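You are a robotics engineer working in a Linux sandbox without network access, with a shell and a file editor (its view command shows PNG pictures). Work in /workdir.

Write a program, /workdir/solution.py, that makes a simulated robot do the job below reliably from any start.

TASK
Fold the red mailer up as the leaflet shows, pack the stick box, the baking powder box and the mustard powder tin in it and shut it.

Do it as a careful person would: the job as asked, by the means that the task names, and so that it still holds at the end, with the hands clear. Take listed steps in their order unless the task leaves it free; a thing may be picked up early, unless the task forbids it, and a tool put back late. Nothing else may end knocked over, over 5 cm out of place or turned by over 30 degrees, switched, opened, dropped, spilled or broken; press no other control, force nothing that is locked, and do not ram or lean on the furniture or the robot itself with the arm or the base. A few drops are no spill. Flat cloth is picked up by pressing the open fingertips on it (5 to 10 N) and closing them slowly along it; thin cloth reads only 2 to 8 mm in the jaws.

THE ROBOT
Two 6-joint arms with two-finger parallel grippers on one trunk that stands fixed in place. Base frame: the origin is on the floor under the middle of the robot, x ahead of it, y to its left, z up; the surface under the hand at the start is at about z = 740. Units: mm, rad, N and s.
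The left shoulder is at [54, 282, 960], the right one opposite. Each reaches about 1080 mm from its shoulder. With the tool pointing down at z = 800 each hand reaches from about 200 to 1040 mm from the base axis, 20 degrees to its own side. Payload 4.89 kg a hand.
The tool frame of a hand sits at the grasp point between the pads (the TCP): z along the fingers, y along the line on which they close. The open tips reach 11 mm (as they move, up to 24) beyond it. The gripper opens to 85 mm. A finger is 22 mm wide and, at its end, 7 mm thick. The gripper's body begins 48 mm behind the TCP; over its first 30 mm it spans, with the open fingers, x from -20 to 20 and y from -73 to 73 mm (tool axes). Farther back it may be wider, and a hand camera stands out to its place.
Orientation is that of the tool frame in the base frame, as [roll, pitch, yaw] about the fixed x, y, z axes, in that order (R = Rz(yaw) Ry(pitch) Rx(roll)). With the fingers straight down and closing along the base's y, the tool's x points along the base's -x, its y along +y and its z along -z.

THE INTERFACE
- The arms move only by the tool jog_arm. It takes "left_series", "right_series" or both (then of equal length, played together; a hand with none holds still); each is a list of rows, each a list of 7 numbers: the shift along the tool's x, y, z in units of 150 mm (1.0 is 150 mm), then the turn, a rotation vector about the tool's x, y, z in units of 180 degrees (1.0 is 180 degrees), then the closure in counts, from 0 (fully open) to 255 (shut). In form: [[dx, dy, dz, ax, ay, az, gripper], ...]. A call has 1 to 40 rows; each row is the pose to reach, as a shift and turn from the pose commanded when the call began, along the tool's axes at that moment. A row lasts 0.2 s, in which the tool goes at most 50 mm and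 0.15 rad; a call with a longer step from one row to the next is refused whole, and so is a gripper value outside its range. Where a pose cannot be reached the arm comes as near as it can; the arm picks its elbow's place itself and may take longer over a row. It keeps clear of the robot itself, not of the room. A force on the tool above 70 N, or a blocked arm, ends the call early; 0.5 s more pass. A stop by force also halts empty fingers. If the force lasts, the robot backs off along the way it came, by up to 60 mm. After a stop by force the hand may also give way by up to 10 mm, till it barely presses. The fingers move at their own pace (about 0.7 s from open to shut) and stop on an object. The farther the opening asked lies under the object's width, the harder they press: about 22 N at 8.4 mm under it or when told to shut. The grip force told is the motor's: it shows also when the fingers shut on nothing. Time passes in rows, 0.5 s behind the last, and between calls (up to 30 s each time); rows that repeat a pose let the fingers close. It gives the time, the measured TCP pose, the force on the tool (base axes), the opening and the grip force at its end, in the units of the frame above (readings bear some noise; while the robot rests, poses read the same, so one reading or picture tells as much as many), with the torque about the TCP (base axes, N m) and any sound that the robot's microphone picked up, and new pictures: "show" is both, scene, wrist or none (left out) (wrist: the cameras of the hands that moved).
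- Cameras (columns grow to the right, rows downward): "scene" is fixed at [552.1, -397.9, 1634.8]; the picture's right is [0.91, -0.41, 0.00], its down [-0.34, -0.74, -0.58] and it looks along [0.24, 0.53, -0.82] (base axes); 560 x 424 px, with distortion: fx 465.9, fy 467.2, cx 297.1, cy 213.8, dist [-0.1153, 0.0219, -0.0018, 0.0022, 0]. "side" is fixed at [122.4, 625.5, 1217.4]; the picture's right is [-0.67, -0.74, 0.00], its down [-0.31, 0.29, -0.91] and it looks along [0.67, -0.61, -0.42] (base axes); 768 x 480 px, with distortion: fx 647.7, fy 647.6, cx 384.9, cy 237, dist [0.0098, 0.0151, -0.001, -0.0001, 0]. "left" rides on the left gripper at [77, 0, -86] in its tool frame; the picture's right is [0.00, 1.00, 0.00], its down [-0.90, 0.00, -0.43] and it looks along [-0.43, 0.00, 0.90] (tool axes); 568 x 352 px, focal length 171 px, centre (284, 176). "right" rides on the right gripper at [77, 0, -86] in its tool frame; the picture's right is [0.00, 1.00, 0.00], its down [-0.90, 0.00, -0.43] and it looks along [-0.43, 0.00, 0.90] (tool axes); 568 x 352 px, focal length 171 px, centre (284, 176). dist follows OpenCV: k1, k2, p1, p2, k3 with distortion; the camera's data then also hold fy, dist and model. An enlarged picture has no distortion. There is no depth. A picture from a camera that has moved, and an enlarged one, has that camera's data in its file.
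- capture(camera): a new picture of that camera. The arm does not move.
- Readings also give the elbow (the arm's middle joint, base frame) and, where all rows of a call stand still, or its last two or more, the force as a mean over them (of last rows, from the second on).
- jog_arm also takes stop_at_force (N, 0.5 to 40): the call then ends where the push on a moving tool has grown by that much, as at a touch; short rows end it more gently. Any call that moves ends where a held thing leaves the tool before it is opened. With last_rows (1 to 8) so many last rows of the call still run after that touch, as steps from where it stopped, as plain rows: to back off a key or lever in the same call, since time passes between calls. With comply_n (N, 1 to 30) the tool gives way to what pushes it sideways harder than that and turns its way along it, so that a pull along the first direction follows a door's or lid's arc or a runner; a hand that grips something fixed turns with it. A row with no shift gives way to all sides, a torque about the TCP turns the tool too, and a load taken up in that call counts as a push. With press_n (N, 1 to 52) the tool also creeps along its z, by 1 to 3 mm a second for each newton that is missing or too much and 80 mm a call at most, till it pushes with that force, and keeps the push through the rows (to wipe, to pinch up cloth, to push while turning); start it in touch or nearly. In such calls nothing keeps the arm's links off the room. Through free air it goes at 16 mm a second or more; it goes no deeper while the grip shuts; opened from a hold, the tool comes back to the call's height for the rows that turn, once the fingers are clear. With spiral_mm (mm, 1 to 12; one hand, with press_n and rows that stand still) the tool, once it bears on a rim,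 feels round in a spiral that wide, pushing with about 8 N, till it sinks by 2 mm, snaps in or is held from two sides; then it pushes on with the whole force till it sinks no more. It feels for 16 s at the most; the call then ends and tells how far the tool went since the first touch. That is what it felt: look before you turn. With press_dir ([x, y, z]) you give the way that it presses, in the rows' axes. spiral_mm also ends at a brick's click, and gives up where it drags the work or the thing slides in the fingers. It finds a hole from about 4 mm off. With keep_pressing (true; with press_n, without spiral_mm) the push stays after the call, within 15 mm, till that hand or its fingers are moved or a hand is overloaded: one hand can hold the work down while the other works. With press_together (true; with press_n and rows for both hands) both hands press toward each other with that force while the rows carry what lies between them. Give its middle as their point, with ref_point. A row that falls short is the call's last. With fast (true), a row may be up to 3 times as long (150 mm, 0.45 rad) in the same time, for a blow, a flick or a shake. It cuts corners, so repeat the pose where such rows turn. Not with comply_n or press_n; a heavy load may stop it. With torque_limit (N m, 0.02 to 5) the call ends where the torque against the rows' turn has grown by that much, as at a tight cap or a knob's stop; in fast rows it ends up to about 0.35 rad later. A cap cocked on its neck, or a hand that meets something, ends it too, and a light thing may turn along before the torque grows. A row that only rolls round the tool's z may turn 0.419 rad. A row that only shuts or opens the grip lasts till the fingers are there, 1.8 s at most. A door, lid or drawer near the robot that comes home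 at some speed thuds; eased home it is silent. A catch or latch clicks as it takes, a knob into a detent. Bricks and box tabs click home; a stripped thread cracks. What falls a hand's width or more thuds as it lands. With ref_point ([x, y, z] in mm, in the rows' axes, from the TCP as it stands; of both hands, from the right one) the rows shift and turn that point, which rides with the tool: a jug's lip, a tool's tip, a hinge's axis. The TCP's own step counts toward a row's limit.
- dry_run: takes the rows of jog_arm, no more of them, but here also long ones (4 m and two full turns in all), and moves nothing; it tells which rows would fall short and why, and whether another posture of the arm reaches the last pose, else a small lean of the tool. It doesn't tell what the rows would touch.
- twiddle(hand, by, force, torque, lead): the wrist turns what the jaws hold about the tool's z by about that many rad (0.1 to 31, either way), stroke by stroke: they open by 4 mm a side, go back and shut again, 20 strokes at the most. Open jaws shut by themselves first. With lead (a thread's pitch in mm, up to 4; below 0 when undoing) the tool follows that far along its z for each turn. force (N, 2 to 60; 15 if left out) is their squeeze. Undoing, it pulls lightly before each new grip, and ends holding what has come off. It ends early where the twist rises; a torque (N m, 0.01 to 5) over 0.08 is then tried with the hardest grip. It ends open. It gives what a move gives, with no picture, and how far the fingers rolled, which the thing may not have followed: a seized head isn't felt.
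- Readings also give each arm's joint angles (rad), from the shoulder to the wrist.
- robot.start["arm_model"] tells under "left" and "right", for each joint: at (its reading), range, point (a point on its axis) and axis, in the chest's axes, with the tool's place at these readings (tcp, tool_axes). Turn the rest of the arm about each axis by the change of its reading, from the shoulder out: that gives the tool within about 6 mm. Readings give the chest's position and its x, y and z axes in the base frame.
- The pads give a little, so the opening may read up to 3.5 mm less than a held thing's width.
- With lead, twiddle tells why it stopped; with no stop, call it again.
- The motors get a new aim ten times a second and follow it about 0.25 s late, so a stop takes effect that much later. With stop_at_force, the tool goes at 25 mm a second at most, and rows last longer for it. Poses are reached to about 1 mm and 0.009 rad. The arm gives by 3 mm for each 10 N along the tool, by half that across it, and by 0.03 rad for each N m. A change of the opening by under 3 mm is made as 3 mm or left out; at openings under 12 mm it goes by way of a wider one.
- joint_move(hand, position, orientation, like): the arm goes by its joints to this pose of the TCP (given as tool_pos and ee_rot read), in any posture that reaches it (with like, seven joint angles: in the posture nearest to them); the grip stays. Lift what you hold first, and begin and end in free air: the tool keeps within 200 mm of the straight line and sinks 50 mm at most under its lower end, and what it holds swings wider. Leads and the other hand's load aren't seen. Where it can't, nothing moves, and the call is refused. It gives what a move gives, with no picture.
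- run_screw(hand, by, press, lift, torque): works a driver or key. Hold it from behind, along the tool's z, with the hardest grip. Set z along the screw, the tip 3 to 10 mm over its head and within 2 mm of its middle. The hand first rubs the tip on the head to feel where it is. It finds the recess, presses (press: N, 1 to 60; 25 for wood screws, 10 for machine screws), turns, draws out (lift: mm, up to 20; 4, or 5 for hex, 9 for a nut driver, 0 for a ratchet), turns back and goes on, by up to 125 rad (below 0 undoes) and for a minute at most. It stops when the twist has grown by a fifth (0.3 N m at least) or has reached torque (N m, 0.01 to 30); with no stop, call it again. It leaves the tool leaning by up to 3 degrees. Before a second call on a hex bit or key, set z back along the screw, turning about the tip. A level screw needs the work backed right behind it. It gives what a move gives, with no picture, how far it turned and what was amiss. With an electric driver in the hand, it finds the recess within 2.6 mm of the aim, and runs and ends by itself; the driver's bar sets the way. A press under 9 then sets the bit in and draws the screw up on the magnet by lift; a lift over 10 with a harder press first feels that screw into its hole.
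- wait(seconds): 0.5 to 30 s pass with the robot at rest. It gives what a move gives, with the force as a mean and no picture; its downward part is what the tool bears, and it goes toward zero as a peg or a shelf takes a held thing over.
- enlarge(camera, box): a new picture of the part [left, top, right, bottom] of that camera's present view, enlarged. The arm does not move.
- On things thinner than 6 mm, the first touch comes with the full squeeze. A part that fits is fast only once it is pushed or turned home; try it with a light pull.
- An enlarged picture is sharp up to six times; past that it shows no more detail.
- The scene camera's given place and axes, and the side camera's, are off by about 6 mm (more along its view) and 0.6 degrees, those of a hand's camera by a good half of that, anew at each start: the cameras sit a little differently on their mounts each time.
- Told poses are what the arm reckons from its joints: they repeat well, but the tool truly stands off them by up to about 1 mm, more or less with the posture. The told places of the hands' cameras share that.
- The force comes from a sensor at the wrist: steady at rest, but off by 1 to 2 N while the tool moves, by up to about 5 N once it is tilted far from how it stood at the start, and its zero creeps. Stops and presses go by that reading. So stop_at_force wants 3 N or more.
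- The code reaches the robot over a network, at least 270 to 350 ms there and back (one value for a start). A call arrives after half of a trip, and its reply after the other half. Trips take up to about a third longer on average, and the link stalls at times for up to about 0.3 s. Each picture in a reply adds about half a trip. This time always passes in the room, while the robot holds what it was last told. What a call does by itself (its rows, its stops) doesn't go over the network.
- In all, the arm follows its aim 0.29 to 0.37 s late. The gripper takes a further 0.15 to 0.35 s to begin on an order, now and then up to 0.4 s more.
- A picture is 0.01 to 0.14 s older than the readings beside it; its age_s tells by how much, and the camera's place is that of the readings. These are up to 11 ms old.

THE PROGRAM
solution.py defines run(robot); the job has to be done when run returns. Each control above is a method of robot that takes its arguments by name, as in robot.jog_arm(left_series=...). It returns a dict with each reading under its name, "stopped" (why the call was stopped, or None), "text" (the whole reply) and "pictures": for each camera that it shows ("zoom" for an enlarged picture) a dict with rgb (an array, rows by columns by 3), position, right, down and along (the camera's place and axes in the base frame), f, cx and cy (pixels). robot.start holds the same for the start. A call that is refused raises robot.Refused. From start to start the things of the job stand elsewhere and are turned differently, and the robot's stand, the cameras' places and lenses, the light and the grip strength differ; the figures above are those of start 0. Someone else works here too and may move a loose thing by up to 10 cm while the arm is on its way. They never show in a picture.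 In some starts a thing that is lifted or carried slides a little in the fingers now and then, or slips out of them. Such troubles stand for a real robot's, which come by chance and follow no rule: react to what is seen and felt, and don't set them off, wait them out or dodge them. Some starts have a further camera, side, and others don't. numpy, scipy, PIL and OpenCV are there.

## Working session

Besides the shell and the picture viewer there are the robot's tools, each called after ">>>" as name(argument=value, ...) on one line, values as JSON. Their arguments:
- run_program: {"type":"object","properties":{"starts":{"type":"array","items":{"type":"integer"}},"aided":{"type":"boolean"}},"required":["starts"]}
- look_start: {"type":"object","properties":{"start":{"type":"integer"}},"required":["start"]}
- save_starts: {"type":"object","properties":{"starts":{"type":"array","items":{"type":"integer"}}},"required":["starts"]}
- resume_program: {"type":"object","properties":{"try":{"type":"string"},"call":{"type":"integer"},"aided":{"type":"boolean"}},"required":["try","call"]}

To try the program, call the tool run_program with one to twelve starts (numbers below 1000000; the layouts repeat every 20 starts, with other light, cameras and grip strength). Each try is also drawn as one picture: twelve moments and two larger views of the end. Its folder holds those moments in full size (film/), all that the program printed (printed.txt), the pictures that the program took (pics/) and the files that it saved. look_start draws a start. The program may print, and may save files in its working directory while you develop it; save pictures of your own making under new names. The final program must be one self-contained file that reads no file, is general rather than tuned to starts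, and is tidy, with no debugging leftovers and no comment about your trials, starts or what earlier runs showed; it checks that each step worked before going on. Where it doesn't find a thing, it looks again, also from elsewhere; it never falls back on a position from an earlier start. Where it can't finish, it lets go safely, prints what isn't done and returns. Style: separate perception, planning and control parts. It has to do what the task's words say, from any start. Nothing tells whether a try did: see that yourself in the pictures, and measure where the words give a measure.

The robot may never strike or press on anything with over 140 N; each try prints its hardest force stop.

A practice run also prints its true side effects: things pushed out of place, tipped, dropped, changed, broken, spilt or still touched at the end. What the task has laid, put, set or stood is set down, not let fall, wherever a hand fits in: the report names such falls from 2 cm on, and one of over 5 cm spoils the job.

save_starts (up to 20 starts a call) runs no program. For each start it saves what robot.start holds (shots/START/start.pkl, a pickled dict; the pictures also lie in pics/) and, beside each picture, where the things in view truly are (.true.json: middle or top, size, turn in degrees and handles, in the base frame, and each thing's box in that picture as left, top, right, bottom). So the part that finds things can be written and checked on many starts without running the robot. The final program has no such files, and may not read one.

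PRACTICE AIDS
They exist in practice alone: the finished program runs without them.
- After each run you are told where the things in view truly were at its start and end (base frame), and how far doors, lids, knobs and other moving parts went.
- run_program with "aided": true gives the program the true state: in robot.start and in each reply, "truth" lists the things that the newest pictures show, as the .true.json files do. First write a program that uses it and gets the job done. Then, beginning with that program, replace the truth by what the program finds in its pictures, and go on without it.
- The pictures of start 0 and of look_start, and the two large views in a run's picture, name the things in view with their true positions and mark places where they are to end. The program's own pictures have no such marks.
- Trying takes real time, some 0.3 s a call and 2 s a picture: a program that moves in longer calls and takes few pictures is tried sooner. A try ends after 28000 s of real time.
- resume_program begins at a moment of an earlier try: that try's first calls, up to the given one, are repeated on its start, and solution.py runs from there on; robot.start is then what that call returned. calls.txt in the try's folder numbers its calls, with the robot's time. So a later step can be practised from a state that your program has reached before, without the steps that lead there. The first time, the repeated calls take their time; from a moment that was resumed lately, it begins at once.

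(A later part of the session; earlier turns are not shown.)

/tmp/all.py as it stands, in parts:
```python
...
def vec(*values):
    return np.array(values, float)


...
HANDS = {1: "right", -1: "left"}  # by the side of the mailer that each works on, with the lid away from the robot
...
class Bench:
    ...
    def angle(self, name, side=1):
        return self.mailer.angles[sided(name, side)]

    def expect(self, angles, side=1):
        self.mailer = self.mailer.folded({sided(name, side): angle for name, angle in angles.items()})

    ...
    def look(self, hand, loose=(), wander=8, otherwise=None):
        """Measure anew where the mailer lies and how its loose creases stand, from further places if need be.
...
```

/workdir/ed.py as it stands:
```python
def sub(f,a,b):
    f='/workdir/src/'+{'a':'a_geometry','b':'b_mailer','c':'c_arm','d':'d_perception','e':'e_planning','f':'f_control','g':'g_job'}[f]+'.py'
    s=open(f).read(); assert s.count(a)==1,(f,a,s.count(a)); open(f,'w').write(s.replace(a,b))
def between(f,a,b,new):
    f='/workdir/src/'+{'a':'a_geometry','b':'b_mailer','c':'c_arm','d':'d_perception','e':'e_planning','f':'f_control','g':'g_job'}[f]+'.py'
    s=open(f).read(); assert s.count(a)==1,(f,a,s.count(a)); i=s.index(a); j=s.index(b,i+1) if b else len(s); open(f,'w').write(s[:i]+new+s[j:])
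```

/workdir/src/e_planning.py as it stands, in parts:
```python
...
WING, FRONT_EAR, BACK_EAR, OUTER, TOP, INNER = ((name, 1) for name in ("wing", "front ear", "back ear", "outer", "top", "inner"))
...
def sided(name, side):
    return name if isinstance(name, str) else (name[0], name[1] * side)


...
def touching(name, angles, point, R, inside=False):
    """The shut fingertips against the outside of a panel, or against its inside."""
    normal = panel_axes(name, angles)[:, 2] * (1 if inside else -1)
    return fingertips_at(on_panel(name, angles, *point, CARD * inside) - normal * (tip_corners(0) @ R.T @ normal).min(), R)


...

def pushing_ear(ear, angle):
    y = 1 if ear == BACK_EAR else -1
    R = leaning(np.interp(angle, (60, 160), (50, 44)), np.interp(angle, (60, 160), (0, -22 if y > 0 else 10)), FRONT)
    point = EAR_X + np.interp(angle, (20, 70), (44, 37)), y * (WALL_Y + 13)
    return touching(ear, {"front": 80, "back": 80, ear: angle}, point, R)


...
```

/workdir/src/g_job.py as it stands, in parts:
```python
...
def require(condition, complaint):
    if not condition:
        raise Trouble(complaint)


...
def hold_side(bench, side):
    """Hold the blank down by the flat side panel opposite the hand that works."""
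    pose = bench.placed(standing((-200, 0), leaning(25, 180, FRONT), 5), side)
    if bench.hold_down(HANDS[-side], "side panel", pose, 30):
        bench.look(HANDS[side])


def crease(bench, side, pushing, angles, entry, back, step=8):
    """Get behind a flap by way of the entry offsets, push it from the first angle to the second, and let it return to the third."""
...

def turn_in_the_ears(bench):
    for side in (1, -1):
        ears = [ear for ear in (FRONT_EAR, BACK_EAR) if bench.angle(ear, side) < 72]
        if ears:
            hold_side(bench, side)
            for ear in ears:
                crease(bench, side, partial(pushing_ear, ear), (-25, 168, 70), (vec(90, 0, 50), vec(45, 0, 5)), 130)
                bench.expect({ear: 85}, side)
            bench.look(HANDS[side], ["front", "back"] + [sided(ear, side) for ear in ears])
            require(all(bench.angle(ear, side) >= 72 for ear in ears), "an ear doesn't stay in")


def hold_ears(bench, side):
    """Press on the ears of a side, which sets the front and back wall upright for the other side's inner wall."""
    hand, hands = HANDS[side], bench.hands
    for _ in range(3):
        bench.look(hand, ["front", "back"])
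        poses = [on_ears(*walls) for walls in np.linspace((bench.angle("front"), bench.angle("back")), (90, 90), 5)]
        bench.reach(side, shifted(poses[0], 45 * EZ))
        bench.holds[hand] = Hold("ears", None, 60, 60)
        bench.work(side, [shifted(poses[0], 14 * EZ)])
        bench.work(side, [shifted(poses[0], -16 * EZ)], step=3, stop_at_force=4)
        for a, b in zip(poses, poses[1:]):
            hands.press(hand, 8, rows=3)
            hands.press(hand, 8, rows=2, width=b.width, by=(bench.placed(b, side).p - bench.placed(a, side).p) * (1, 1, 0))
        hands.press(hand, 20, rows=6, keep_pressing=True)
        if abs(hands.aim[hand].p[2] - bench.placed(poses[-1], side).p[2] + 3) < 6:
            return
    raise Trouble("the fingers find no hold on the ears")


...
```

```bash
cd /workdir && cat src/d_perception.py; cat dev.py build.py sm.sh lg.sh
```

```text
# ======================================================================================
# Perception
# ======================================================================================

def sample(image, pixels):
    flat = (pixels.reshape(-1, pixels.shape[-2], 2) - 0.5).astype(np.float32)
    return cv2.remap(image, flat, None, cv2.INTER_LINEAR).reshape(pixels.shape[:-1] + image.shape[2:])


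class View:
    """A picture from a hand's camera, with the table as white."""

    def __init__(self, hand, picture, tool, white, error):
        self.hand, self.picture, self.tool = hand, picture, tool
        self.f, self.centre = picture["f"], vec(picture["cx"], picture["cy"])
        self.size = vec(*picture["rgb"].shape[1::-1])
        self.colour = cv2.GaussianBlur(picture["rgb"].astype(np.float32) / np.float32(white), (0, 0), 0.7)
        r, g, b = self.colour.transpose(2, 0, 1)
        self.redness = r - g
        self.red = ((r - g) > 0.25 * (r + g) + 0.02) & ((r - b) > 0.2 * (r + b)) & (g - b < 0.4 * (r - g))
        black = (self.colour.max(2) < 0.36) & (np.ptp(self.colour, axis=2) < 0.07)
        self.hidden = cv2.dilate(cv2.morphologyEx(np.uint8(black), cv2.MORPH_OPEN, np.ones((7, 7))), np.ones((7, 7))) > 0
        self.correct(error)

    def correct(self, error):
        """Take in the mounting error of the camera: a shift (mm) and a turn (degrees) along the tool's axes."""
        self.position = self.picture["position"] + self.tool.R @ error[:3]
        self.axes = np.array([self.picture[k] for k in ("right", "down", "along")]) @ rot(self.tool.R @ np.radians(error[3:])).T

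    def hide(self, balls):
        """Leave out what these balls cover."""
        pixels, depth = self.project(balls[:, :3])
        cover = np.uint8(self.hidden)
        for pixel, radius in zip(pixels[depth > 60], (self.f * balls[:, 3] / depth)[depth > 60]):
            cv2.circle(cover, tuple(int(v) for v in pixel), int(radius), 1, -1)
        self.hidden = cover > 0

    def project(self, points):
        seen = (points - self.position) @ self.axes.T
        depth = np.maximum(seen[..., 2], 10)
        return self.centre + self.f * seen[..., :2] / depth[..., None], depth

    def rays(self, pixels):
        return np.c_[(pixels - self.centre) / self.f, np.ones(len(pixels))] @ self.axes

    def inside(self, pixels, margin=1):
        return ((pixels > margin) & (pixels < self.size - margin)).all(-1)


def match_edges(view, mailer, search):
    """Marks on the model's visible borders of red, each with its normal in the picture and where the picture has it."""
    points = mailer.place(SOLID.mark_owners, SOLID.marks)
    pixels, depth = view.project(points)
    along = view.project(mailer.place(SOLID.mark_owners, SOLID.marks + SOLID.tangents))[0] - pixels
    normal = along[:, ::-1] * (1, -1) / (np.linalg.norm(along, axis=1, keepdims=True) + 1e-9)
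    marks = np.flatnonzero(view.inside(pixels, 4) & (depth > 30))
    (near_a, red_a), (near_b, red_b) = (mailer.cast(view.position, view.rays(pixels[marks] + d * normal[marks])) for d in (0.1, -0.1))
    normal[marks[red_b]] *= -1  # from here on it points into the red
    marks = marks[(red_a != red_b) & (np.abs(np.minimum(near_a, near_b) - depth[marks]) < 2)]
    for distance in (1.5, -1.5):
        marks = marks[mailer.cast(view.position, view.rays(pixels[marks] + distance * normal[marks]))[1] == (distance > 0)]
    marks = marks[~view.hidden[tuple(pixels[marks].astype(int).T[::-1])]]
    pixels, normal = pixels[marks], normal[marks]
    if not len(marks):
        return marks, normal, pixels, np.zeros(0, bool)
    offsets = np.arange(-search - 2, search + 2.1, 0.5)
    line = pixels[:, None] + offsets[:, None] * normal[:, None]
    profile = np.mean([sample(view.redness, line + d * normal[:, None, ::-1] * (1, -1)) for d in (-1.5, 0, 1.5)], axis=0)
    rise = profile[:, 6:] - profile[:, :-6]
    rows = np.arange(len(marks))
    best = 1 + (rise * np.exp(-0.5 * (offsets[3:-3] / (search + 1)) ** 2))[:, 1:-1].argmax(1)
    before, peak, after = (rise[rows, best + k] for k in (-1, 0, 1))
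    fraction = np.clip((after - before) / (2 * (2 * peak - before - after) + 1e-9), -1, 1)
    found = pixels + (offsets[best + 3] + 0.5 * fraction)[:, None] * normal
    good = (peak >= np.maximum(before, after)) & (peak > np.maximum(0.03, 0.3 * profile[rows, best + 6]))
    good &= view.inside(found, 3) & (sample(np.float32(view.red), (found + 2 * normal)[None])[0] > 0.5)
    return marks, normal, found, good


Fit = namedtuple("Fit", "mailer error agreeing marks")  # the last two: how many marks the pictures bear out, of how many


def fit_edges(views, start, spread, error, error_spread=(0,) * 6, searches=(10, 6, 4, 2.5, 2.5)):
    """Adjust the mailer, and if it has a spread the camera's error, till its edges lie on those in one camera's pictures."""
    centre, spread = np.r_[start.values(), error], np.r_[spread, error_spread]
    values, free = centre.copy(), np.flatnonzero(spread)

    def apply(values):
        for view in views:
            view.correct(values[-6:])
        return Mailer.from_values(values[:-6])

    def misses(values):
        mailer = apply(values)
        return np.concatenate([((view.project(mailer.place(SOLID.mark_owners[marks], SOLID.marks[marks]))[0] - found) * normal).sum(1)
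                               for view, (marks, normal, found, _) in zip(views, matches)])

    for search in searches:
        mailer = apply(values)
        matches = [match_edges(view, mailer, search) for view in views]
        good, miss = np.concatenate([match[3] for match in matches]), misses(values)
        slopes = np.array([(misses(values + 0.01 * np.eye(len(values))[i]) - miss) / 0.01 for i in free]).T
        change = np.zeros(len(free))
        for _ in range(6):
            weights = 0.25 * good / (1 + ((miss + slopes @ change) / (0.35 * search)) ** 2) ** 2
            information = slopes.T @ (slopes * weights[:, None]) + np.diag(spread[free] ** -2.0)
            change = -np.linalg.solve(information, slopes.T @ (weights * miss) + (values - centre)[free] / spread[free] ** 2)
        values[free] += change
    return Fit(apply(values), values[-6:], np.sum(good & (np.abs(miss + slopes @ change) < 1.5)), len(good))


def support(fit):
    return fit.agreeing / max(1, fit.marks)


def climb(score, values, steps, rounds=5):
    """Step along one value after another while the score rises, in ever smaller steps."""
    best = score(values)
    for size in 0.5 ** np.arange(rounds):
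        for _ in range(12):
            before = best
            for i, sign in product(np.flatnonzero(steps), (1, -1)):
                trial = values + sign * size * steps * (np.arange(len(steps)) == i)
                result = score(trial)
                if result > best:
                    values, best = trial, result
            if best == before:
                break
    return values


def draw(shape, outlines):
    canvas = np.zeros(shape, np.uint8)
    for outline in outlines:
        cv2.fillConvexPoly(canvas, np.int32(np.clip(outline - 0.5, -2000, 2000) * 16), 1, shift=4)
    return canvas > 0


def silhouette(view, mailer, shrink=1):
    pixels = view.project(mailer.corners())[0] / shrink
    return draw(tuple(view.size[::-1].astype(int) // shrink), np.split(pixels, SOLID.splits))


def outline_in(view, points):
    return cv2.convexHull(np.float32(view.project(points)[0]))[:, 0]


def mismatch(view, mailer):
    """The share of the model's silhouette that the picture belies, or that is missing from it. Packed things don't count."""
    model = silhouette(view, mailer)
    labels = cv2.connectedComponents(np.uint8(view.red))[1]
    seen = np.isin(labels, np.unique(labels[model & view.red]))
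    seen |= model & draw(model.shape, [outline_in(view, mailer.frame.point(list(product(*zip(*PACKING_SPACE)))))])
    wrong = cv2.morphologyEx(np.uint8((seen != model) & ~view.hidden), cv2.MORPH_OPEN, np.ones((5, 5)))
    return wrong.sum() / max(1, (model & ~view.hidden).sum())


def fit_silhouette(view, prior, loose, wander):
    """A rough fit of the mailer's place and of the loose creases to the red in a picture."""
    weights = cv2.resize(np.float32(np.where(view.red, 1, -0.7) * ~view.hidden), tuple(view.size.astype(int) // 2), interpolation=cv2.INTER_AREA)
    centre, is_loose = prior.values(), np.array([name in loose for name in HINGES])
    cost = np.r_[np.full(4, 20 / wander), is_loose * 1.0]

    def score(values):
        return weights[silhouette(view, Mailer.from_values(values), 2)].sum() - cost @ np.abs(values - centre)

    place = np.r_[wander / 2, wander / 2, 0, wander / 5, np.zeros(len(HINGES))]
    values = climb(score, centre, place, 3)
    for i in 4 + np.flatnonzero(is_loose):
        values = max((np.where(np.arange(len(values)) == i, angle, values) for angle in [values[i], *range(-40, 125, 8)]), key=score)
    return Mailer.from_values(climb(score, values, place / 2 + np.r_[np.zeros(4), 8 * is_loose]))


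def locate_mailer(view, guesses, loose, error, wander):
    """The best of the fits that begin at these guesses and at the best silhouettes near them."""
    spread = np.r_[wander, wander, 0, wander / 2, [15 if name in loose else 4 for name in HINGES]]
    starts = guesses + [fit_silhouette(view, guess, loose, wander) for guess in guesses]
    fits = [fit_edges([view], start, spread, error) for start in starts]
    return max(fits, key=lambda fit: 2 * fit.agreeing - fit.marks - 1000 * mismatch(view, fit.mailer))


def table_white(picture, level):
    """The colour of the bare table in a picture that shows it."""
    view = View(None, picture, Pose(np.zeros(3), np.eye(3)), np.ones(3), np.zeros(6))
    pixels = view.project(np.array(list(product(range(450, 950, 10), range(-450, 450, 10), [level]))))[0]
    colours = sample(view.colour, pixels[view.inside(pixels)][None])[0]
    bright = colours[colours.min(1) >= np.percentile(colours.min(1), 50)]
    unclipped = bright[bright.max(1) <= max(245, np.percentile(bright.max(1), 10))]
    return unit(np.median(unclipped, axis=0)) * np.linalg.norm(np.median(bright, axis=0))


def patches(view, thing, pale):
    """The pixels of each patch of a thing's colour; with `pale` also where a glare has bleached it."""
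    hue, saturation, value = cv2.split(cv2.cvtColor(view.colour, cv2.COLOR_RGB2HSV))
    coloured = (hue > thing.hues[0] - 6 * pale) & (hue < thing.hues[1] + 6 * pale)
    coloured &= (saturation > thing.saturation * (0.45 if pale else 1)) & (value * saturation > 0.05) & ~view.hidden
    count, labels = cv2.connectedComponents(cv2.dilate(np.uint8(coloured), np.ones((5, 5))))
    sizes = np.bincount(labels[coloured], minlength=count)
    return [np.argwhere((labels == label) & coloured)[:, ::-1] for label in np.flatnonzero(sizes >= 25)]


def find_thing(view, thing, level, near=True):
    """Fits of a thing, lying at this level, to the patches of its colour: (overlap, frame), the best first."""
    found, shape = [], view.hidden.shape
    for pixels in patches(view, thing, False) + (patches(view, thing, True) if near else []):
        hull = cv2.convexHull(np.int32(pixels))[:, 0] + 0.5
        rays = view.rays(hull)
        if rays[:, 2].max() > -0.1:
            continue
        flat = view.position + rays * (level + THING_HEIGHT - view.position[2]) / rays[:, 2:]
        middle, sizes, turn = cv2.minAreaRect(np.float32(flat[:, :2]))
        if not 0.35 < sizes[0] * sizes[1] / (thing.length * thing.width) < 3:
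            continue
        patch = draw(shape, [hull])
        known = patch | ~view.hidden

        def overlap(values):
            outline = outline_in(view, thing_corners(thing, Frame(values[:3], np.radians(values[3]))))
            model = draw(shape, [outline]) & known
            return (model & patch).sum() / max((model | patch).sum(), 0.7 * cv2.contourArea(outline))

        values = climb(overlap, vec(*middle, level, turn + 90 * (sizes[1] > sizes[0])), vec(4, 4, 0, 4))
        filled = min(1, len(pixels) / (0.4 * patch.sum()))
        found.append((filled * overlap(values), Frame(values[:3], np.radians(values[3]))))
    return sorted(found, key=lambda fit: -fit[0])


def candidates(views, thing, table):
    """Places on the table where these views show a thing, those with the most and the best fits first."""
    fits = [fit for view in views for fit in find_thing(view, thing, table.level, near=False) if table.holds(fit[1].origin)]
    places = []
    while fits:
        groups = [[fit for fit in fits if np.linalg.norm(fit[1].origin - frame.origin) < 35] for _, frame in fits]
        group = max(groups, key=lambda group: sum(overlap ** 3 for overlap, _ in group))
        places.append(max(group, key=lambda fit: fit[0])[1])
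        fits = [fit for fit in fits if fit not in group]
    return places


class Table:
    """A map of the table top, drawn from pictures taken high above it."""

    CELL, ORIGIN, SHAPE = 4.0, vec(100, -800), (300, 400)

    def __init__(self, views, level):
        self.level = level
        cells = np.indices(self.SHAPE).transpose(1, 2, 0)
        points = np.dstack([self.ORIGIN + self.CELL * (cells + 0.5), np.full(self.SHAPE, level)])
        seen, red, bare = np.zeros((3, *self.SHAPE))
        for view in views:
            pixels = view.project(points)[0]
            shown = view.inside(pixels) & (sample(np.float32(view.hidden), pixels) == 0)
            colour = sample(view.colour, pixels)
            seen += shown
            red += shown * sample(np.float32(view.red), pixels)
            bare += shown & (colour.min(2) > 0.5) & (np.ptp(colour, axis=2) < 0.16 * colour.max(2))
        self.seen, self.red, self.bare = seen > 0, red > 0.5 * seen, bare > 0.4 * seen
        top = cv2.morphologyEx(np.uint8(self.bare | self.red), cv2.MORPH_CLOSE, np.ones((3, 3)))
        count, labels, sizes, _ = cv2.connectedComponentsWithStats(cv2.morphologyEx(top, cv2.MORPH_OPEN, np.ones((9, 9))))
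        if count < 2:
            raise Trouble("the table is not to be seen")
        top = labels == 1 + sizes[1:, cv2.CC_STAT_AREA].argmax()
        xs, ys = points[:, 0, 0], points[0, :, 1]
        self.front = np.median(xs[top.argmax(0)[top.any(0)]])
        near = top[(xs > self.front + 40) & (xs < self.front + 400)]
        self.right, self.left = np.median(ys[near.argmax(1)]), np.median(ys[::-1][near[:, ::-1].argmax(1)])
        self.back = np.median(xs[::-1][top[::-1].argmax(0)[top.any(0)]])

    def holds(self, points, margin=0):
        return bool(np.all((points[..., :2] > (self.front + margin, self.right + margin))
                           & (points[..., :2] < (self.back - margin, self.left - margin))))

    def cells(self, points):
        return (points[..., :2] - self.ORIGIN) / self.CELL

    def find_blank(self):
        """The flat blank that covers the most red and the least else, and what share of it is red."""
        weights, best = np.float32(np.where(self.red, 1, -1) * self.seen), (-np.inf, None)
        for yaw in np.radians(np.arange(0, 360, 4)):
            corners = Mailer(Frame(np.zeros(3), yaw)).corners()[:, 1::-1] / self.CELL + 80.5
            template = np.float32(draw((161, 161), np.split(corners, SOLID.splits)))
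            scores = cv2.filter2D(weights, -1, template, borderType=cv2.BORDER_CONSTANT) / template.sum()
            if scores.max() > best[0]:
                cell = np.unravel_index(scores.argmax(), self.SHAPE)
                best = scores.max(), Mailer(Frame((*(self.ORIGIN + self.CELL * np.add(cell, 0.5)), self.level), yaw))
        return best

    def find_leaflet(self, mailer):
        """End the usable top in front of the leaflet, which shows by its red drawings."""
        blank = np.uint8(draw(self.SHAPE, np.split(self.cells(mailer.corners())[:, ::-1], SOLID.splits)))
        drawings = cv2.erode(np.uint8(self.red), np.ones((3, 3))) > cv2.dilate(blank, np.ones((11, 11)))
        places = self.ORIGIN + self.CELL * np.argwhere(drawings)
        places = places[(places[:, 0] > self.front + 300) & (places[:, 1] > self.right + 50) & (places[:, 1] < self.left - 50)]
        self.back = min([self.back, *(places[:, 0] - 50)])




# ---------------- development harness ----------------
import pickle as _pk, time as _tm
_VERBOSE = True; _now = [None]
np.set_printoptions(precision=1, suppress=True, linewidth=220)
_N = {'front wall': 'front', 'back wall': 'back', 'lid': 'lid', 'tuck flap': 'tuck'}
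for _a, _s in (('right', 1), ('left', -1)):
    _N.update({f'{_a} {k}': (v, _s) for k, v in (('front ear', 'front ear'), ('back ear', 'back ear'), ('outer wall', 'outer'), ('wall top', 'top'), ('inner wall', 'inner'), ('lid wing', 'wing'))})
def _ab(n): return n[:2] if isinstance(n, str) else ''.join(w[0] for w in n[0].split()) + 'RL'[n[1] < 0]
class _Spy:
    def __init__(s, r): s.r, s.start, s.Refused, s.n, s.truth = r, r.start, r.Refused, _N0, {}
    def __getattr__(s, k):
        def call(**kw):
            with open('states.pkl', 'ab') as f: _pk.dump((s.n, _now[0], _state(_bench)), f)
            s.n += 1
            rep = getattr(s.r, k)(**kw)
            if rep.get('truth'): s.truth = {t['name'].replace('red mailer ', ''): t for t in rep['truth']}
            if rep.get('stopped') and 'as was asked' not in rep['stopped']: _log('STOP', rep['stopped'][:150])
            for l in rep['text'].splitlines():
                if l.startswith('heard') or 'short by' in l: _log(l[:150])
            if _VERBOSE and k == 'jog_arm' and _bench.mailer is not None:
                h = [x[:-7] for x in kw if x.endswith('_series')][0]; F = _bench.mailer.frame; m = s.truth.get('red mailer', {})
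                with open('calls_log.txt', 'a') as f: print(f'[{s.n}]', h[0], len(kw[h + '_series']), kw.get('press_n', ''), F.local(rep[h + '_tool_pos']), 'F', np.array(rep[h + '_wrist_force']) @ F.R, 'w', rep[h + '_gripper_width'],
                    m.get('centre', ''), m.get('yaw', ''), m.get('tilt', ''), ' '.join(f"{_ab(k)}={s.truth[n]['now']:.0f}" for n, k in _N.items() if abs(s.truth.get(n, {}).get('now', 0)) > 4), file=f)
            return rep
        return call
def _log(*a):
    with open('log.txt', 'a') as f: print(f'[{_spy.n}]', *a, file=f)
def _cmp(m):
    T = _spy.truth; t = T.get('red mailer'); o = ''
    if t: o = f"at {m.values()[[0,1,3]]} err {np.r_[m.frame.origin[:2]-t['centre'][:2], np.degrees(wrap(m.frame.yaw-np.radians(t['yaw'])))]} tilt {t['tilt']} "
    else: o = f"at {m.values()[[0,1,3]]} "
    for n, k in _N.items():
        tr = T.get(n, {}).get('now')
        if abs(m.angles[k]) > 4 or (tr is not None and abs(tr) > 4): o += f"{_ab(k)}={m.angles[k]:.0f}" + (f"/{tr:.0f} " if tr is not None else ' ')
    return o
_locate_mailer = locate_mailer
def locate_mailer(view, prior, loose, errors, wander):
    t = _tm.process_time(); fit = _locate_mailer(view, prior, loose, errors, wander)
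    _log('LOOK', view.hand[0], f'sup {support(fit):.2f} mis {mismatch(view, fit.mailer):.3f} {_tm.process_time()-t:.1f}s', _cmp(fit.mailer))
    _pk.dump(dict(hand=view.hand, picture=view.picture, tool=tuple(view.tool), white=_bench.white[view.hand], errors=errors, prior=[p.values() for p in prior], loose=list(loose), wander=wander,
                  truth=_spy.truth, other=tuple(_bench.hands.aim[other(view.hand)]), fit=fit.mailer.values()), open(f'look{_spy.n:04d}.pkl', 'wb'))
    return fit
_find_thing = find_thing
def find_thing(view, thing, level, **kw):
    r = _find_thing(view, thing, level, **kw); t = _spy.truth.get(thing.name)
    if r and view.f > 175: _log('THING', thing.name[:5], *[f"{o:.2f} {f.origin[:2]} {np.degrees(f.yaw):.0f}" for o, f in r[:2]], '' if not t else f"true {t['centre']} {t['yaw']} tilt {t['tilt']}")
    return r
def _traced(f, name):
    def g(*a, **k):
        _log('>', name, *[getattr(x, 'name', x) for x in a[1:] if isinstance(x, (str, int, Thing, Flap))])
        try: return f(*a, **k)
        except Trouble as e: _log('TROUBLE', name, e); raise
    return g
_recover = recover
def recover(b):
    if _STOP: raise SystemExit
    _recover(b)
for _n in 'park pry hold_side crease lift_the_lid hold_ears flatten_wing fold_side put_in recover'.split(): globals()[_n] = _traced(globals()[_n], _n)
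for _n in 'hold_down hold_wall pick search'.split(): setattr(Bench, _n, _traced(getattr(Bench, _n), _n))
_calibrate = Bench.calibrate
def _cal(self, hand):
    _calibrate(self, hand); t = self.table; _log('CAL', self.errors[hand], _cmp(self.mailer), 'table', t.front, t.back, t.right, t.left)
Bench.calibrate = _cal
_pinch = Bench.pinch
def _pin(self, hand, name, *a):
    try: _pinch(self, hand, name, *a)
    finally: _log('pinch', name, self.hands.opening(hand), self.hands.force(hand))
Bench.pinch = _pin
def _state(b):
    return dict(errors=b.errors, white=b.white, table=b.table and dict(front=b.table.front, back=b.table.back, left=b.table.left, right=b.table.right), mailer=b.mailer and b.mailer.values(),
                things={k.name: (*v.origin, v.yaw) for k, v in b.things.items()}, holds={h: (v[0] if isinstance(v[0], str) else 'x', *v[1:]) for h, v in b.holds.items()},
                aim={h: (a.p, a.R, a.width) for h, a in b.hands.aim.items()}, model=b.hands.robot.start['arm_model'], size=b.hands.readings['size'], f=b.hands.readings['f'],
                readings={k: v for k, v in b.hands.readings.items() if k.startswith(('left_', 'right_', 'chest'))})
def _stepped(name, f):
    def g(b):
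        _log('=====', name); _now[0] = name
        with open('states.pkl', 'ab') as fh: _pk.dump((_spy.n, name, _state(b)), fh)
        if _STOP and name.startswith(_STOP): raise SystemExit
        return f(b)
    return name, g
STEPS = tuple(_stepped(*s) for s in STEPS)
_init = Bench.__init__
def _binit(self, robot):
    global _bench
    _bench = self
    if _RESUME:
        S = _RESUME[1]; z = np.zeros((*S['size'], 3), np.uint8)
        robot.start = {**S['readings'], 'arm_model': S['model'], 'pictures': {h: dict(rgb=z, f=S['f']) for h in ('left', 'right')}}
        globals()['table_white'] = lambda *a: None
    _init(self, robot)
    if _RESUME:
        self.errors, self.white, self.holds = S['errors'], S['white'], {h: Hold(*v) for h, v in S['holds'].items()}
        self.table = Table.__new__(Table); self.table.__dict__.update(S['table'], level=TABLE_LEVEL)
        self.mailer = Mailer.from_values(S['mailer']); self.hands.aim = {h: Pose(*a) for h, a in S['aim'].items()}
        self.things = {t: Frame(S['things'][t.name][:3], S['things'][t.name][3]) for t in THINGS if t.name in S['things']}
Bench.__init__ = _binit
_run = run
def run(robot):
    global _spy, STEPS
    _spy = _Spy(robot)
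    if _RESUME: STEPS = STEPS[[n for n, _ in STEPS].index(_RESUME[0]):]
    if 'experiment' in globals():
        b = Bench(_spy); _now[0] = _RESUME and _RESUME[0]
        try: experiment(b)
        except Trouble as e: print('TROUBLE', e)
        return
    try: _run(_spy)
    except SystemExit: pass
"""build.py [final] | [stop=prefix] [resume=RUN:call] [extra=file]"""
import sys,glob,pickle,base64,zlib
s=''.join(open(f).read() for f in sorted(glob.glob('/workdir/src/[a-g]_*.py')))
o=dict(a.split('=') if '=' in a else (a,1) for a in sys.argv[1:])
if 'final' not in o:
    res='None'; n0=0
    if 'resume' in o:
        r,c=o['resume'].split(':'); n0=int(c); f=open(glob.glob(f'/workdir/runs/{r}*/states.pkl')[0],'rb')
        while True:
            n,name,S=pickle.load(f)
            if n==n0: break
        res=f"__import__('pickle').loads(__import__('base64').b64decode({base64.b64encode(pickle.dumps((name,S)))!r}))"
    s+=f"\n_STOP={o.get('stop')!r}\n_N0={n0}\n_RESUME={res}\n"
    if 'extra' in o: s+=open(o['extra']).read()
    s+=open('/workdir/dev.py').read()
open('/workdir/solution.py','w').write(s); compile(s,'s','exec')
#!/bin/sh
# sm.sh RUN : one-line-per-event summary of all starts of runs matching RUN
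for d in /workdir/runs/$1*; do echo "## $(basename $d) $(tail -1 $d/log.txt | cut -d' ' -f1) $(tr '\n' '|' < $d/printed.txt | cut -c1-600)"; grep -E "TROUBLE|STOP|short by" $d/log.txt | grep -v "held thing left" | cut -c1-140 | head -${N:-8}; done
#!/bin/sh
# lg.sh RUN [from [to]] : compact log
d=$(ls -d /workdir/runs/$1*|head -1); awk -v a=${2:-0} -v b=${3:-9999} -F'[][]' '$2>=a && $2<=b' $d/${F:-log}.txt | sed 's/ tilt 0 / /; s/(the readings.*//; s/; the commanded.*//' | sed -E 's/ (fr|ba|[fb]e[RL]|[oti][RL]|w[RL])=(8[7-9]|9[0-3])(\/(8[7-9]|9[0-3]))?\b//g; s/\.0,/,/g; s/\.0\]/]/g; s/  +/ /g; s/\[ /[/g' | grep -v "held thing left" | cut -c1-${W:-210}
```

```bash
cd /workdir && ls runs | tail -20; ./sm.sh 064; ./lg.sh 064_start8 130 270
```

```text
056_start3
057_start3
058_start3
059_start0
059_start1
059_start2
059_start4
060_start2
061_start4
062_start0
062_start1
062_start2
062_start5
063_start2
064_start10
064_start2
064_start6
064_start7
064_start8
064_start9
## 064_start10 [334] fold the side walls: the outer wall doesn't stay up|fold the side walls: the outer wall doesn't stay up|fold the side walls: the outer wall doesn't stay up|fold the side walls: the outer wall doesn't stay up|Not done: fold the side walls; fold the wings and the tuck flap; pack the things; shut the lid|
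[268] TROUBLE fold_side the outer wall doesn't stay up
[288] TROUBLE fold_side the outer wall doesn't stay up
[308] TROUBLE fold_side the outer wall doesn't stay up
[328] TROUBLE fold_side the outer wall doesn't stay up
## 064_start2 [325] fold the side walls: stopped in row 9 (left hand): the force on the tool passed its limit at 82 N (the readings are from after the stop); the commanded pose is now the measured one|fold the side walls: stopped in row 10 (left hand): the force on the tool passed its limit at 71 N (the readings are from after the stop); the commanded pose is now the measured one|fold the side walls: the outer wall doesn't stay up|fold the side walls: the fingers missed the inner wall|Not done: fold the side walls; fold the wings and the tuck flap; pack the things; shut the lid|
[265] STOP stopped in row 9 (left hand): the force on the tool passed its limit at 82 N (the readings are from after the stop); the commande
[265] TROUBLE fold_side stopped in row 9 (left hand): the force on the tool passed its limit at 82 N (the readings are from after the stop);
[282] STOP stopped in row 10 (left hand): the force on the tool passed its limit at 71 N (the readings are from after the stop); the command
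[282] TROUBLE fold_side stopped in row 10 (left hand): the force on the tool passed its limit at 71 N (the readings are from after the stop)
[303] TROUBLE fold_side the outer wall doesn't stay up
[317] TROUBLE fold_side the fingers missed the inner wall
## 064_start6 [406] The mailer is folded, packed and shut.|
## 064_start7 [421] The mailer is folded, packed and shut.|
## 064_start8 [316] fold the side walls: stopped in row 10 (left hand): the force on the tool passed its limit at 72 N (the readings are from after the stop); the commanded pose is now the measured one|fold the side walls: the outer wall doesn't stay up|fold the side walls: the fingers missed the inner wall|fold the side walls: the outer wall doesn't stay up|Not done: fold the side walls; fold the wings and the tuck flap; pack the things; shut the lid|
[254] STOP stopped in row 10 (left hand): the force on the tool passed its limit at 72 N (the readings are from after the stop); the command
[254] TROUBLE fold_side stopped in row 10 (left hand): the force on the tool passed its limit at 72 N (the readings are from after the stop)
[275] TROUBLE fold_side the outer wall doesn't stay up
[289] TROUBLE fold_side the fingers missed the inner wall
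[310] TROUBLE fold_side the outer wall doesn't stay up
## 064_start9 [402] The mailer is folded, packed and shut.|
[131] LOOK r sup 0.77 mis 0.002 0.7s at [592.8 -1.4 -90.6] err [-0.2 -1.4 -0.6] fr=47/48 ba=78/75 li=8/13 wR=40/40 beL=1/-8 
[131] > hold_side 1
[131] > hold_down left side panel 30
[131] > crease 1 70
[138] LOOK r sup 0.76 mis 0.003 0.6s at [603.3 -0.9 -88. ] err [-0.7 -0.9 -0. ] fr=76/76 ba=73/73 li=11/12 wR=40/40 feL=1/-4 beL=0/-8 
[138] ===== turn in the ears
[138] > hold_side 1
[138] > hold_down left side panel 30
[138] > crease 1 130
[143] > crease 1 130
[150] LOOK r sup 0.81 mis 0.016 0.7s at [603.1 -0.4 -88. ] err [-0.9 -0.4 -0. ] fr=69/69 ba=63/64 li=12 feR=85 beR=84/83 wR=43/44 feL=-5/-4 beL=-0/-8 
[150] > hold_side -1
[150] > hold_down right side panel 30
[158] LOOK l sup 0.85 mis 0.002 0.5s at [603. -0.2 -87.9] err [-1. -0.2 0.1] fr=69/69 ba=63/64 li=13/12 feR=84/85 beR=83/83 wR=44/44 feL=-5 
[158] > crease -1 130
[163] > crease -1 130
[170] LOOK l sup 0.82 mis 0.002 0.6s at [603.1 -0.5 -87.9] err [-0.9 -0.5 0.1] fr=69/69 ba=65/66 li=13 feR=84/85 beR=83/83 wR=45/44 feL=85 beL=84/84 
[170] ===== fold the side walls
[170] > fold_side 1
[170] > hold_down left inside 40 120
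[178] LOOK r sup 0.82 mis 0.018 0.5s at [603.8 -0.5 -88.1] err [-0.2 -0.5 -0.1] fr=69/69 ba=65/66 li=13/12 feR=84/85 beR=83/83 wR=44 feL=84/85 beL=84/84 
[178] > pry right ('inner', 1) 1
[189] LOOK r sup 0.82 mis 0.021 0.5s at [604. -0.7 -88.5] err [0. 0.3 -0.5] fr=69/69 ba=65/66 li=12/12 feR=84/85 beR=82/83 tR=12 iR=62 wR=44 feL=84/85 beL=84/83 
[192] pinch inner wall 3.1 [1. -3.6 -0.4]
[197] LOOK r sup 0.82 mis 0.023 0.5s at [604.1 -0.7 -88.5] err [-0.9 0.3 -0.5] fr=69/69 ba=65/66 li=12/12 feR=84/85 beR=82/83 oR=36/38 tR=6 iR=38 wR=43 feL=84/85 beL=84/83 
[200] > hold_ears -1
[204] LOOK l sup 0.82 mis 0.002 0.5s at [603.4 0.2 -88.4] err [-1.6 -0.8 -0.4] fr=69/69 ba=64/66 li=13/12 tR=7/12 iR=116/112 wR=44/44 feL=84 beL=83 
[220] pinch doubled wall 9.2 [1.2 0.3 2.5]
[226] heard: click, click
[234] LOOK r sup 0.70 mis 0.002 0.6s at [607.5 2.5 -90.6] err [-0.5 0.5 -0.6] fr=82/90 li=9/8/94 wR=19/18 feL=85/82 beL=84/83 
[234] > fold_side -1
[234] > hold_wall 1
[237] pinch side wall 9.7 [-0.8 -1.9 0.1]
[239] LOOK l sup 0.75 mis 0.000 0.6s at [607.9 1.7 -90.5] err [-0.1 -0.3 0.5] li=9/8 wR=18/18 feL=82 beL=84 
[239] > pry left ('inner', 1) -1
[250] LOOK l sup 0.76 mis 0.000 0.5s at [607.6 1.5 -90.4] err [-0.4 -0.5 -0.4] li=9/8 wR=19/18 feL=81 beL=84 tL=12 iL=62 
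[253] pinch inner wall 2.7 [-1.1 1.1 1.5]
[254] STOP stopped in row 10 (left hand): the force on the tool passed its limit at 72 N 
[254] TROUBLE fold_side stopped in row 10 (left hand): the force on the tool passed its limit at 72 N 
[254] > recover
[262] LOOK r sup 0.79 mis 0.000 0.8s at [611.3 -14.8 -91.6] err [0.3 1.2 -0.6] li=9/8/86/94 wR=19/18 feL=84 beL=83 oL=19 tL=11 iL=42 
[262] ===== fold the side walls
[262] > fold_side 1
[262] > fold_side -1
[262] > hold_wall 1
[265] pinch side wall 9.7 [-0.6 -2.3 0.1]
[267] LOOK l sup 0.81 mis 0.000 0.5s at [611.7 -15.3 -91.6] err [-0.3 -0.3 0.4] li=9/8/86/94 wR=18/18 feL=83 beL=83 oL=18 tL=14 iL=44 
[270] pinch inner wall 2.7 [-1.3 -6.1 0.7]
```

```bash
cd /workdir && F=calls_log W=230 ./lg.sh 064_start8 138 172
```

```text
[139] r 10 [237.3 -90.4 74.3] F [3.1 1.4 -0.7] w 0.0 [604, 0, 742] -88.0 0 feR=-5 beR=-8 feL=-4 beL=-8
[140] r 7 [147.2 -90.4 24.2] F [2.2 0.3 -1.5] w 0.0 [604, 0, 742] -88.0 0 fr=76 feR=-5 feL=-4 beL=-8
[141] r 24 [78.6 -36.7 34.3] F [3.5 2.5 -1.4] w 0.0 [604, 0, 742] -88.0 0 fr=69 ba=73 feR=162 beR=-8 feL=-4 beL=-8
[142] r 10 [133.8 -27.2 35.8] F [3.1 0.8 -2.2] w 0.0 [604, 0, 742] -88.0 0 feR=85 beR=-8 wR=40 feL=-4 beL=-8
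[143] r 4 [232.4 -25.5 120.1] F [2.8 0.4 -1.7] w 0.0 [604, 0, 742] -88.0 0 feR=85 wR=40 feL=-4 beL=-8
[144] r 10 [237.4 90. 74.6] F [3.3 0.6 -1.9] w 0.0 [604, 0, 742] -88.0 0 beR=-8 wR=40 feL=-4 beL=-8
[145] r 7 [146.9 90.8 24.1] F [3.3 0.4 -1.6] w 0.0 [604, 0, 742] -88.0 0 feR=85 beR=-8 wR=40 feL=-4 beL=-8
[146] r 24 [76.5 34.3 34.8] F [3. 0.1 -0.9] w 0.0 [604, 0, 741] -88.0 0 ba=64 feR=85 beR=159 wR=44 feL=-4 beL=-8
[147] r 10 [133.8 26.7 34.8] F [2.2 0.4 -2. ] w 0.0 [604, 0, 741] -88.0 0 feR=85 beR=83 wR=44 feL=-4 beL=-8
[148] r 4 [232.4 22.6 119.8] F [2.3 0. -2. ] w 0.0 [604, 0, 742] -88.0 0 beR=83 wR=44 feL=-4 beL=-8
[149] r 10 [163.9 1.1 251.5] F [3.2 1. -0.9] w 85.3 [604, 0, 742] -88.0 0 fr=69 ba=64 beR=83 wR=44 feL=-4 beL=-8
[151] r 10 [235.4 0.1 83.5] F [2.1 0.9 -0.7] w 0.0 [604, 0, 742] -88.0 0 feR=85 beR=83 wR=44 feL=-4 beL=-8
[152] r 2 [210.8 -0.1 28.9] F [1.7 -0.1 -1. ] w 0.0 [604, 0, 742] -88.0 0 feR=85 beR=83 wR=44 feL=-4 beL=-8
[153] r 8 30 [211. -0. 24.] F [2. -6.8 29.3] w 0.0 [604, 0, 742] -88.0 0 feR=85 beR=83 feL=-4 beL=-8
[154] r 5 30 [211. -0.1 24. ] F [2.6 -3.5 30.2] w 0.0 [604, 0, 742] -88.0 0 feR=85 beR=83 feL=-4 beL=-8
[155] l 2 [-209. -0.6 43.1] F [0. -1.8 0.4] w 0.0 [604, 0, 742] -88.0 0 feR=85 beR=83 feL=-4 beL=-8
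[156] l 2 [-234.2 -0.5 97.1] F [-0. -0.9 0.2] w 0.0 [604, 0, 742] -88.0 0 feR=85 beR=83 feL=-4 beL=-8
[157] l 10 [-166.7 12.7 251.6] F [-0.8 -1.5 0.8] w 85.3 [604, 0, 742] -88.0 0 fr=69 ba=64 li=12 feR=85 beR=83 wR=44
[159] l 10 [-237.4 -90.3 73.9] F [0.4 -1.5 2.4] w 0.0 [604, 0, 742] -88.0 0 feR=85 beR=83 wR=44 feL=-4 beL=-8
[160] l 7 [-147.2 -89.8 24.3] F [-0.3 -2.2 1.8] w 0.0 [604, 0, 742] -88.0 0 fr=69 feR=85 beR=83 wR=44 feL=-4
[161] l 24 [-77.6 -36. 34.6] F [-1.1 -0.4 1.4] w 0.0 [604, 0, 742] -88.0 0 fr=69 ba=64 feR=85 beR=83 feL=162 beL=-8
[162] l 10 [-133.3 -27. 35.5] F [0.5 -2. 2. ] w 0.0 [604, 0, 742] -88.0 0 fr=69 feR=85 beR=83 feL=85 beL=-8
[163] l 4 [-232.4 -25.3 120.4] F [0.5 -2.5 0.8] w 0.0 [604, 0, 742] -88.0 0 feR=85 beR=83 wR=44 feL=85
[164] l 10 [-237.2 90.3 74.3] F [0.5 -2.6 1.8] w 0.0 [604, 0, 742] -88.0 0 feR=85 beR=83 wR=44 beL=-8
[165] l 7 [-147.2 90.4 24.4] F [-1. -2.1 1.4] w 0.0 [604, 0, 742] -88.0 0 feR=85 beR=83 feL=85 beL=-5
[166] l 24 [-76.8 34.1 35. ] F [-0.6 -2.9 1.7] w 0.0 [604, 0, 742] -88.0 0 ba=66 feR=85 beR=83 feL=85 beL=159
[167] l 10 [-134.1 26.6 35.7] F [1.5 -2.2 1.2] w 0.0 [604, 0, 742] -88.0 0 feR=85 beR=83 feL=85 beL=84
[168] l 4 [-232.8 22.5 119.8] F [0.3 -2.3 1.2] w 0.0 [604, 0, 742] -88.0 0 feR=85 beR=83 wR=44 beL=84
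[169] l 10 [-167. 12.6 252.1] F [-0. -1. 0.9] w 85.3 [604, 0, 742] -88.0 0 fr=69 ba=66 feR=85 beR=83 wR=44 beL=84
[171] l 10 [-52. -15.9 146.8] F [-0.5 -0.8 0.7] w 0.0 [604, 0, 742] -88.0 0 fr=69 li=12 feR=85 beR=83 feL=85 beL=84
[172] l 3 [-24.1 -2.7 31.4] F [-0.2 -1.4 0.1] w 0.0 [604, 0, 742] -88.0 0 fr=69 ba=66 li=12 feR=85 beR=83 feL=85 beL=84
```

```bash
cd /workdir && cat ed.py && python3 - <<'E'
from ed import *
sub('e','''def pushing_ear(ear, angle):''','''def pushing_ear(ear, walls, angle):''')
sub('e','''return touching(ear, {"front": 80, "back": 80, ear: angle}, point, R)''','''return touching(ear, {"front": walls, "back": walls, ear: angle}, point, R)''')
between('g','def turn_in_the_ears(bench):','def hold_ears(bench, side):','''def turn_in(bench, side, ears, walls):
    """Crease ears flat against their walls, which give way to this angle."""
    for ear in ears:
        crease(bench, side, partial(pushing_ear, ear, walls), (-25, 174, 70), (vec(90, 0, 50), vec(45, 0, 5)), 130)
        bench.expect({ear: 90}, side)
    bench.look(HANDS[side], ["front", "back"] + [sided(ear, side) for ear in ears])


def ears_short_of(bench, side, angle):
    return [ear for ear in (FRONT_EAR, BACK_EAR) if bench.angle(ear, side) < angle]


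def turn_in_the_ears(bench):
    for side in (1, -1):
        if ears_short_of(bench, side, 75):
            hold_side(bench, side)
            turn_in(bench, side, ears_short_of(bench, side, 75), 66)
            require(not ears_short_of(bench, side, 75), "an ear doesn't stay in")


''')
E
sed -n '/def turn_in(/,/def hold_ears/p' src/g_job.py | tail -8; python3 build.py stop="fold the wings" resume=064_start8:138
```

```text
def sub(f,a,b):
    f='/workdir/src/'+{'a':'a_geometry','b':'b_mailer','c':'c_arm','d':'d_perception','e':'e_planning','f':'f_control','g':'g_job'}[f]+'.py'
    s=open(f).read(); assert s.count(a)==1,(f,a,s.count(a)); open(f,'w').write(s.replace(a,b))
def between(f,a,b,new):
    f='/workdir/src/'+{'a':'a_geometry','b':'b_mailer','c':'c_arm','d':'d_perception','e':'e_planning','f':'f_control','g':'g_job'}[f]+'.py'
    s=open(f).read(); assert s.count(a)==1,(f,a,s.count(a)); i=s.index(a); j=s.index(b,i+1) if b else len(s); open(f,'w').write(s[:i]+new+s[j:])
    for side in (1, -1):
        if ears_short_of(bench, side, 75):
            hold_side(bench, side)
            turn_in(bench, side, ears_short_of(bench, side, 75), 66)
            require(not ears_short_of(bench, side, 75), "an ear doesn't stay in")


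def hold_ears(bench, side):
```

>>> resume_program(try="064_start8", call=138, aided=true)

```text
start 8: the program ran to its end; ended at 361 s after 2 calls; force stops 1, the hardest at 70 N; side effects: gift box left inner is still touched; picture: runs/065_start8/film.png
truly, at the start (base frame, mm): red mailer middle [647.0, -104.0, 741.0], turned -55.0 degrees; stick box middle [589.0, 214.0, 749.0], turned 1.0 degrees; red mailer inside top [650.0, -101.0, 743.0], turned -55.0 degrees; baking powder box middle [758.0, -394.0, 749.0], turned -166.0 degrees; mustard powder tin middle [709.0, -494.0, 749.0], turned -107.0 degrees; red mailer left inner wall middle [529.0, 64.0, 741.0], turned to 0.0 degrees (shut 90.0, open 0.0); red mailer left back ear middle [651.0, 45.0, 741.0], turned to 0.0 degrees (shut 90.0, open 0.0); red mailer left wall top middle [550.0, 34.0, 741.0], turned to 0.0 degrees (shut 90.0, open 0.0); red mailer right front ear middle [644.0, -253.0, 741.0], turned to -0.0 degrees (shut 90.0, open 0.0); red mailer left outer wall middle [571.0, 4.0, 741.0], turned to -0.0 degrees (shut 90.0, open 0.0); red mailer left lid wing middle [729.0, 90.0, 741.0], turned to 0.0 degrees (shut 90.0, open 0.0); red mailer right inner wall middle [765.0, -272.0, 741.0], turned to 0.0 degrees (shut 90.0, open 0.0); red mailer right wall top middle [744.0, -242.0, 741.0], turned to 0.0 degrees (shut 90.0, open 0.0); red mailer left front ear middle [506.0, -57.0, 741.0], turned to -0.0 degrees (shut 90.0, open 0.0); red mailer right outer wall middle [723.0, -212.0, 741.0], turned to -0.0 degrees (shut 90.0, open 0.0); red mailer back wall middle [721.0, -52.0, 741.0], turned to -0.0 degrees (shut 90.0, open 0.0)
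truly, at the end (base frame, mm): red mailer middle [604.0, 0.0, 741.0], turned -88.0 degrees; stick box middle [596.0, 325.0, 749.0], turned 0.0 degrees; red mailer inside top [608.0, 0.0, 743.0], turned -88.0 degrees; baking powder box middle [758.0, -394.0, 749.0], turned -166.0 degrees; mustard powder tin middle [709.0, -494.0, 749.0], turned -107.0 degrees; red mailer left inner wall middle [596.0, 205.0, 741.0], turned to 0.5 degrees (shut 90.0, open 0.0); red mailer left wall top middle [597.0, 168.0, 742.0], turned to -0.5 degrees (shut 90.0, open 0.0); red mailer right front ear middle [542.0, -123.0, 772.0], turned to -4.6 degrees (shut 90.0, open 0.0); red mailer left outer wall middle [599.0, 132.0, 742.0], turned to 0.0 degrees (shut 90.0, open 0.0); red mailer right wall top middle [610.0, -169.0, 742.0], turned to 0.0 degrees (shut 90.0, open 0.0); red mailer right inner wall middle [612.0, -205.0, 742.0], turned to -0.0 degrees (shut 90.0, open 0.0); red mailer right outer wall middle [609.0, -132.0, 742.0], turned to 0.1 degrees (shut 90.0, open 0.0); red mailer left back ear middle [668.0, 122.0, 771.0], turned to -7.7 degrees (shut 90.0, open 0.0); red mailer left front ear middle [533.0, 117.0, 772.0], turned to -4.5 degrees (shut 90.0, open 0.0); red mailer left lid wing middle [681.0, 114.0, 860.0], turned to 0.1 degrees (shut 90.0, open 0.0); red mailer right back ear middle [678.0, -117.0, 771.0], turned to -7.7 degrees (shut 90.0, open 0.0)
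truly, parts that move: red mailer left inner wall turns from 90 (shut) to 0 (open) degrees: 0 at the start, 0 to 0.8 on the way, 0.5 at the end; red mailer left back ear turns from 90 (shut) to 0 (open) degrees: 0 at the start, -14.8 to 0.1 on the way, -7.7 at the end; red mailer left wall top turns from 90 (shut) to 0 (open) degrees: 0 at the start, -0.7 to 0 on the way, -0.5 at the end; red mailer right front ear turns from 90 (shut) to 0 (open) degrees: -0 at the start, -11 to -0 on the way, -4.6 at the end; red mailer left outer wall turns from 90 (shut) to 0 (open) degrees: -0 at the start, -0 to -0 on the way, 0 at the end; red mailer left lid wing turns from 90 (shut) to 0 (open) degrees: 0 at the start, 0 to 0.1 on the way, 0.1 at the end; red mailer right inner wall turns from 90 (shut) to 0 (open) degrees: 0 at the start, 0 to 0 on the way, -0 at the end; red mailer right wall top turns from 90 (shut) to 0 (open) degrees: 0 at the start, 0 to 0 on the way, 0 at the end
turn in the ears: stopped in row 7 (right hand): the force on the tool passed its limit at 70 N (the readings are from after the stop); the commanded pose is now the measured one
```

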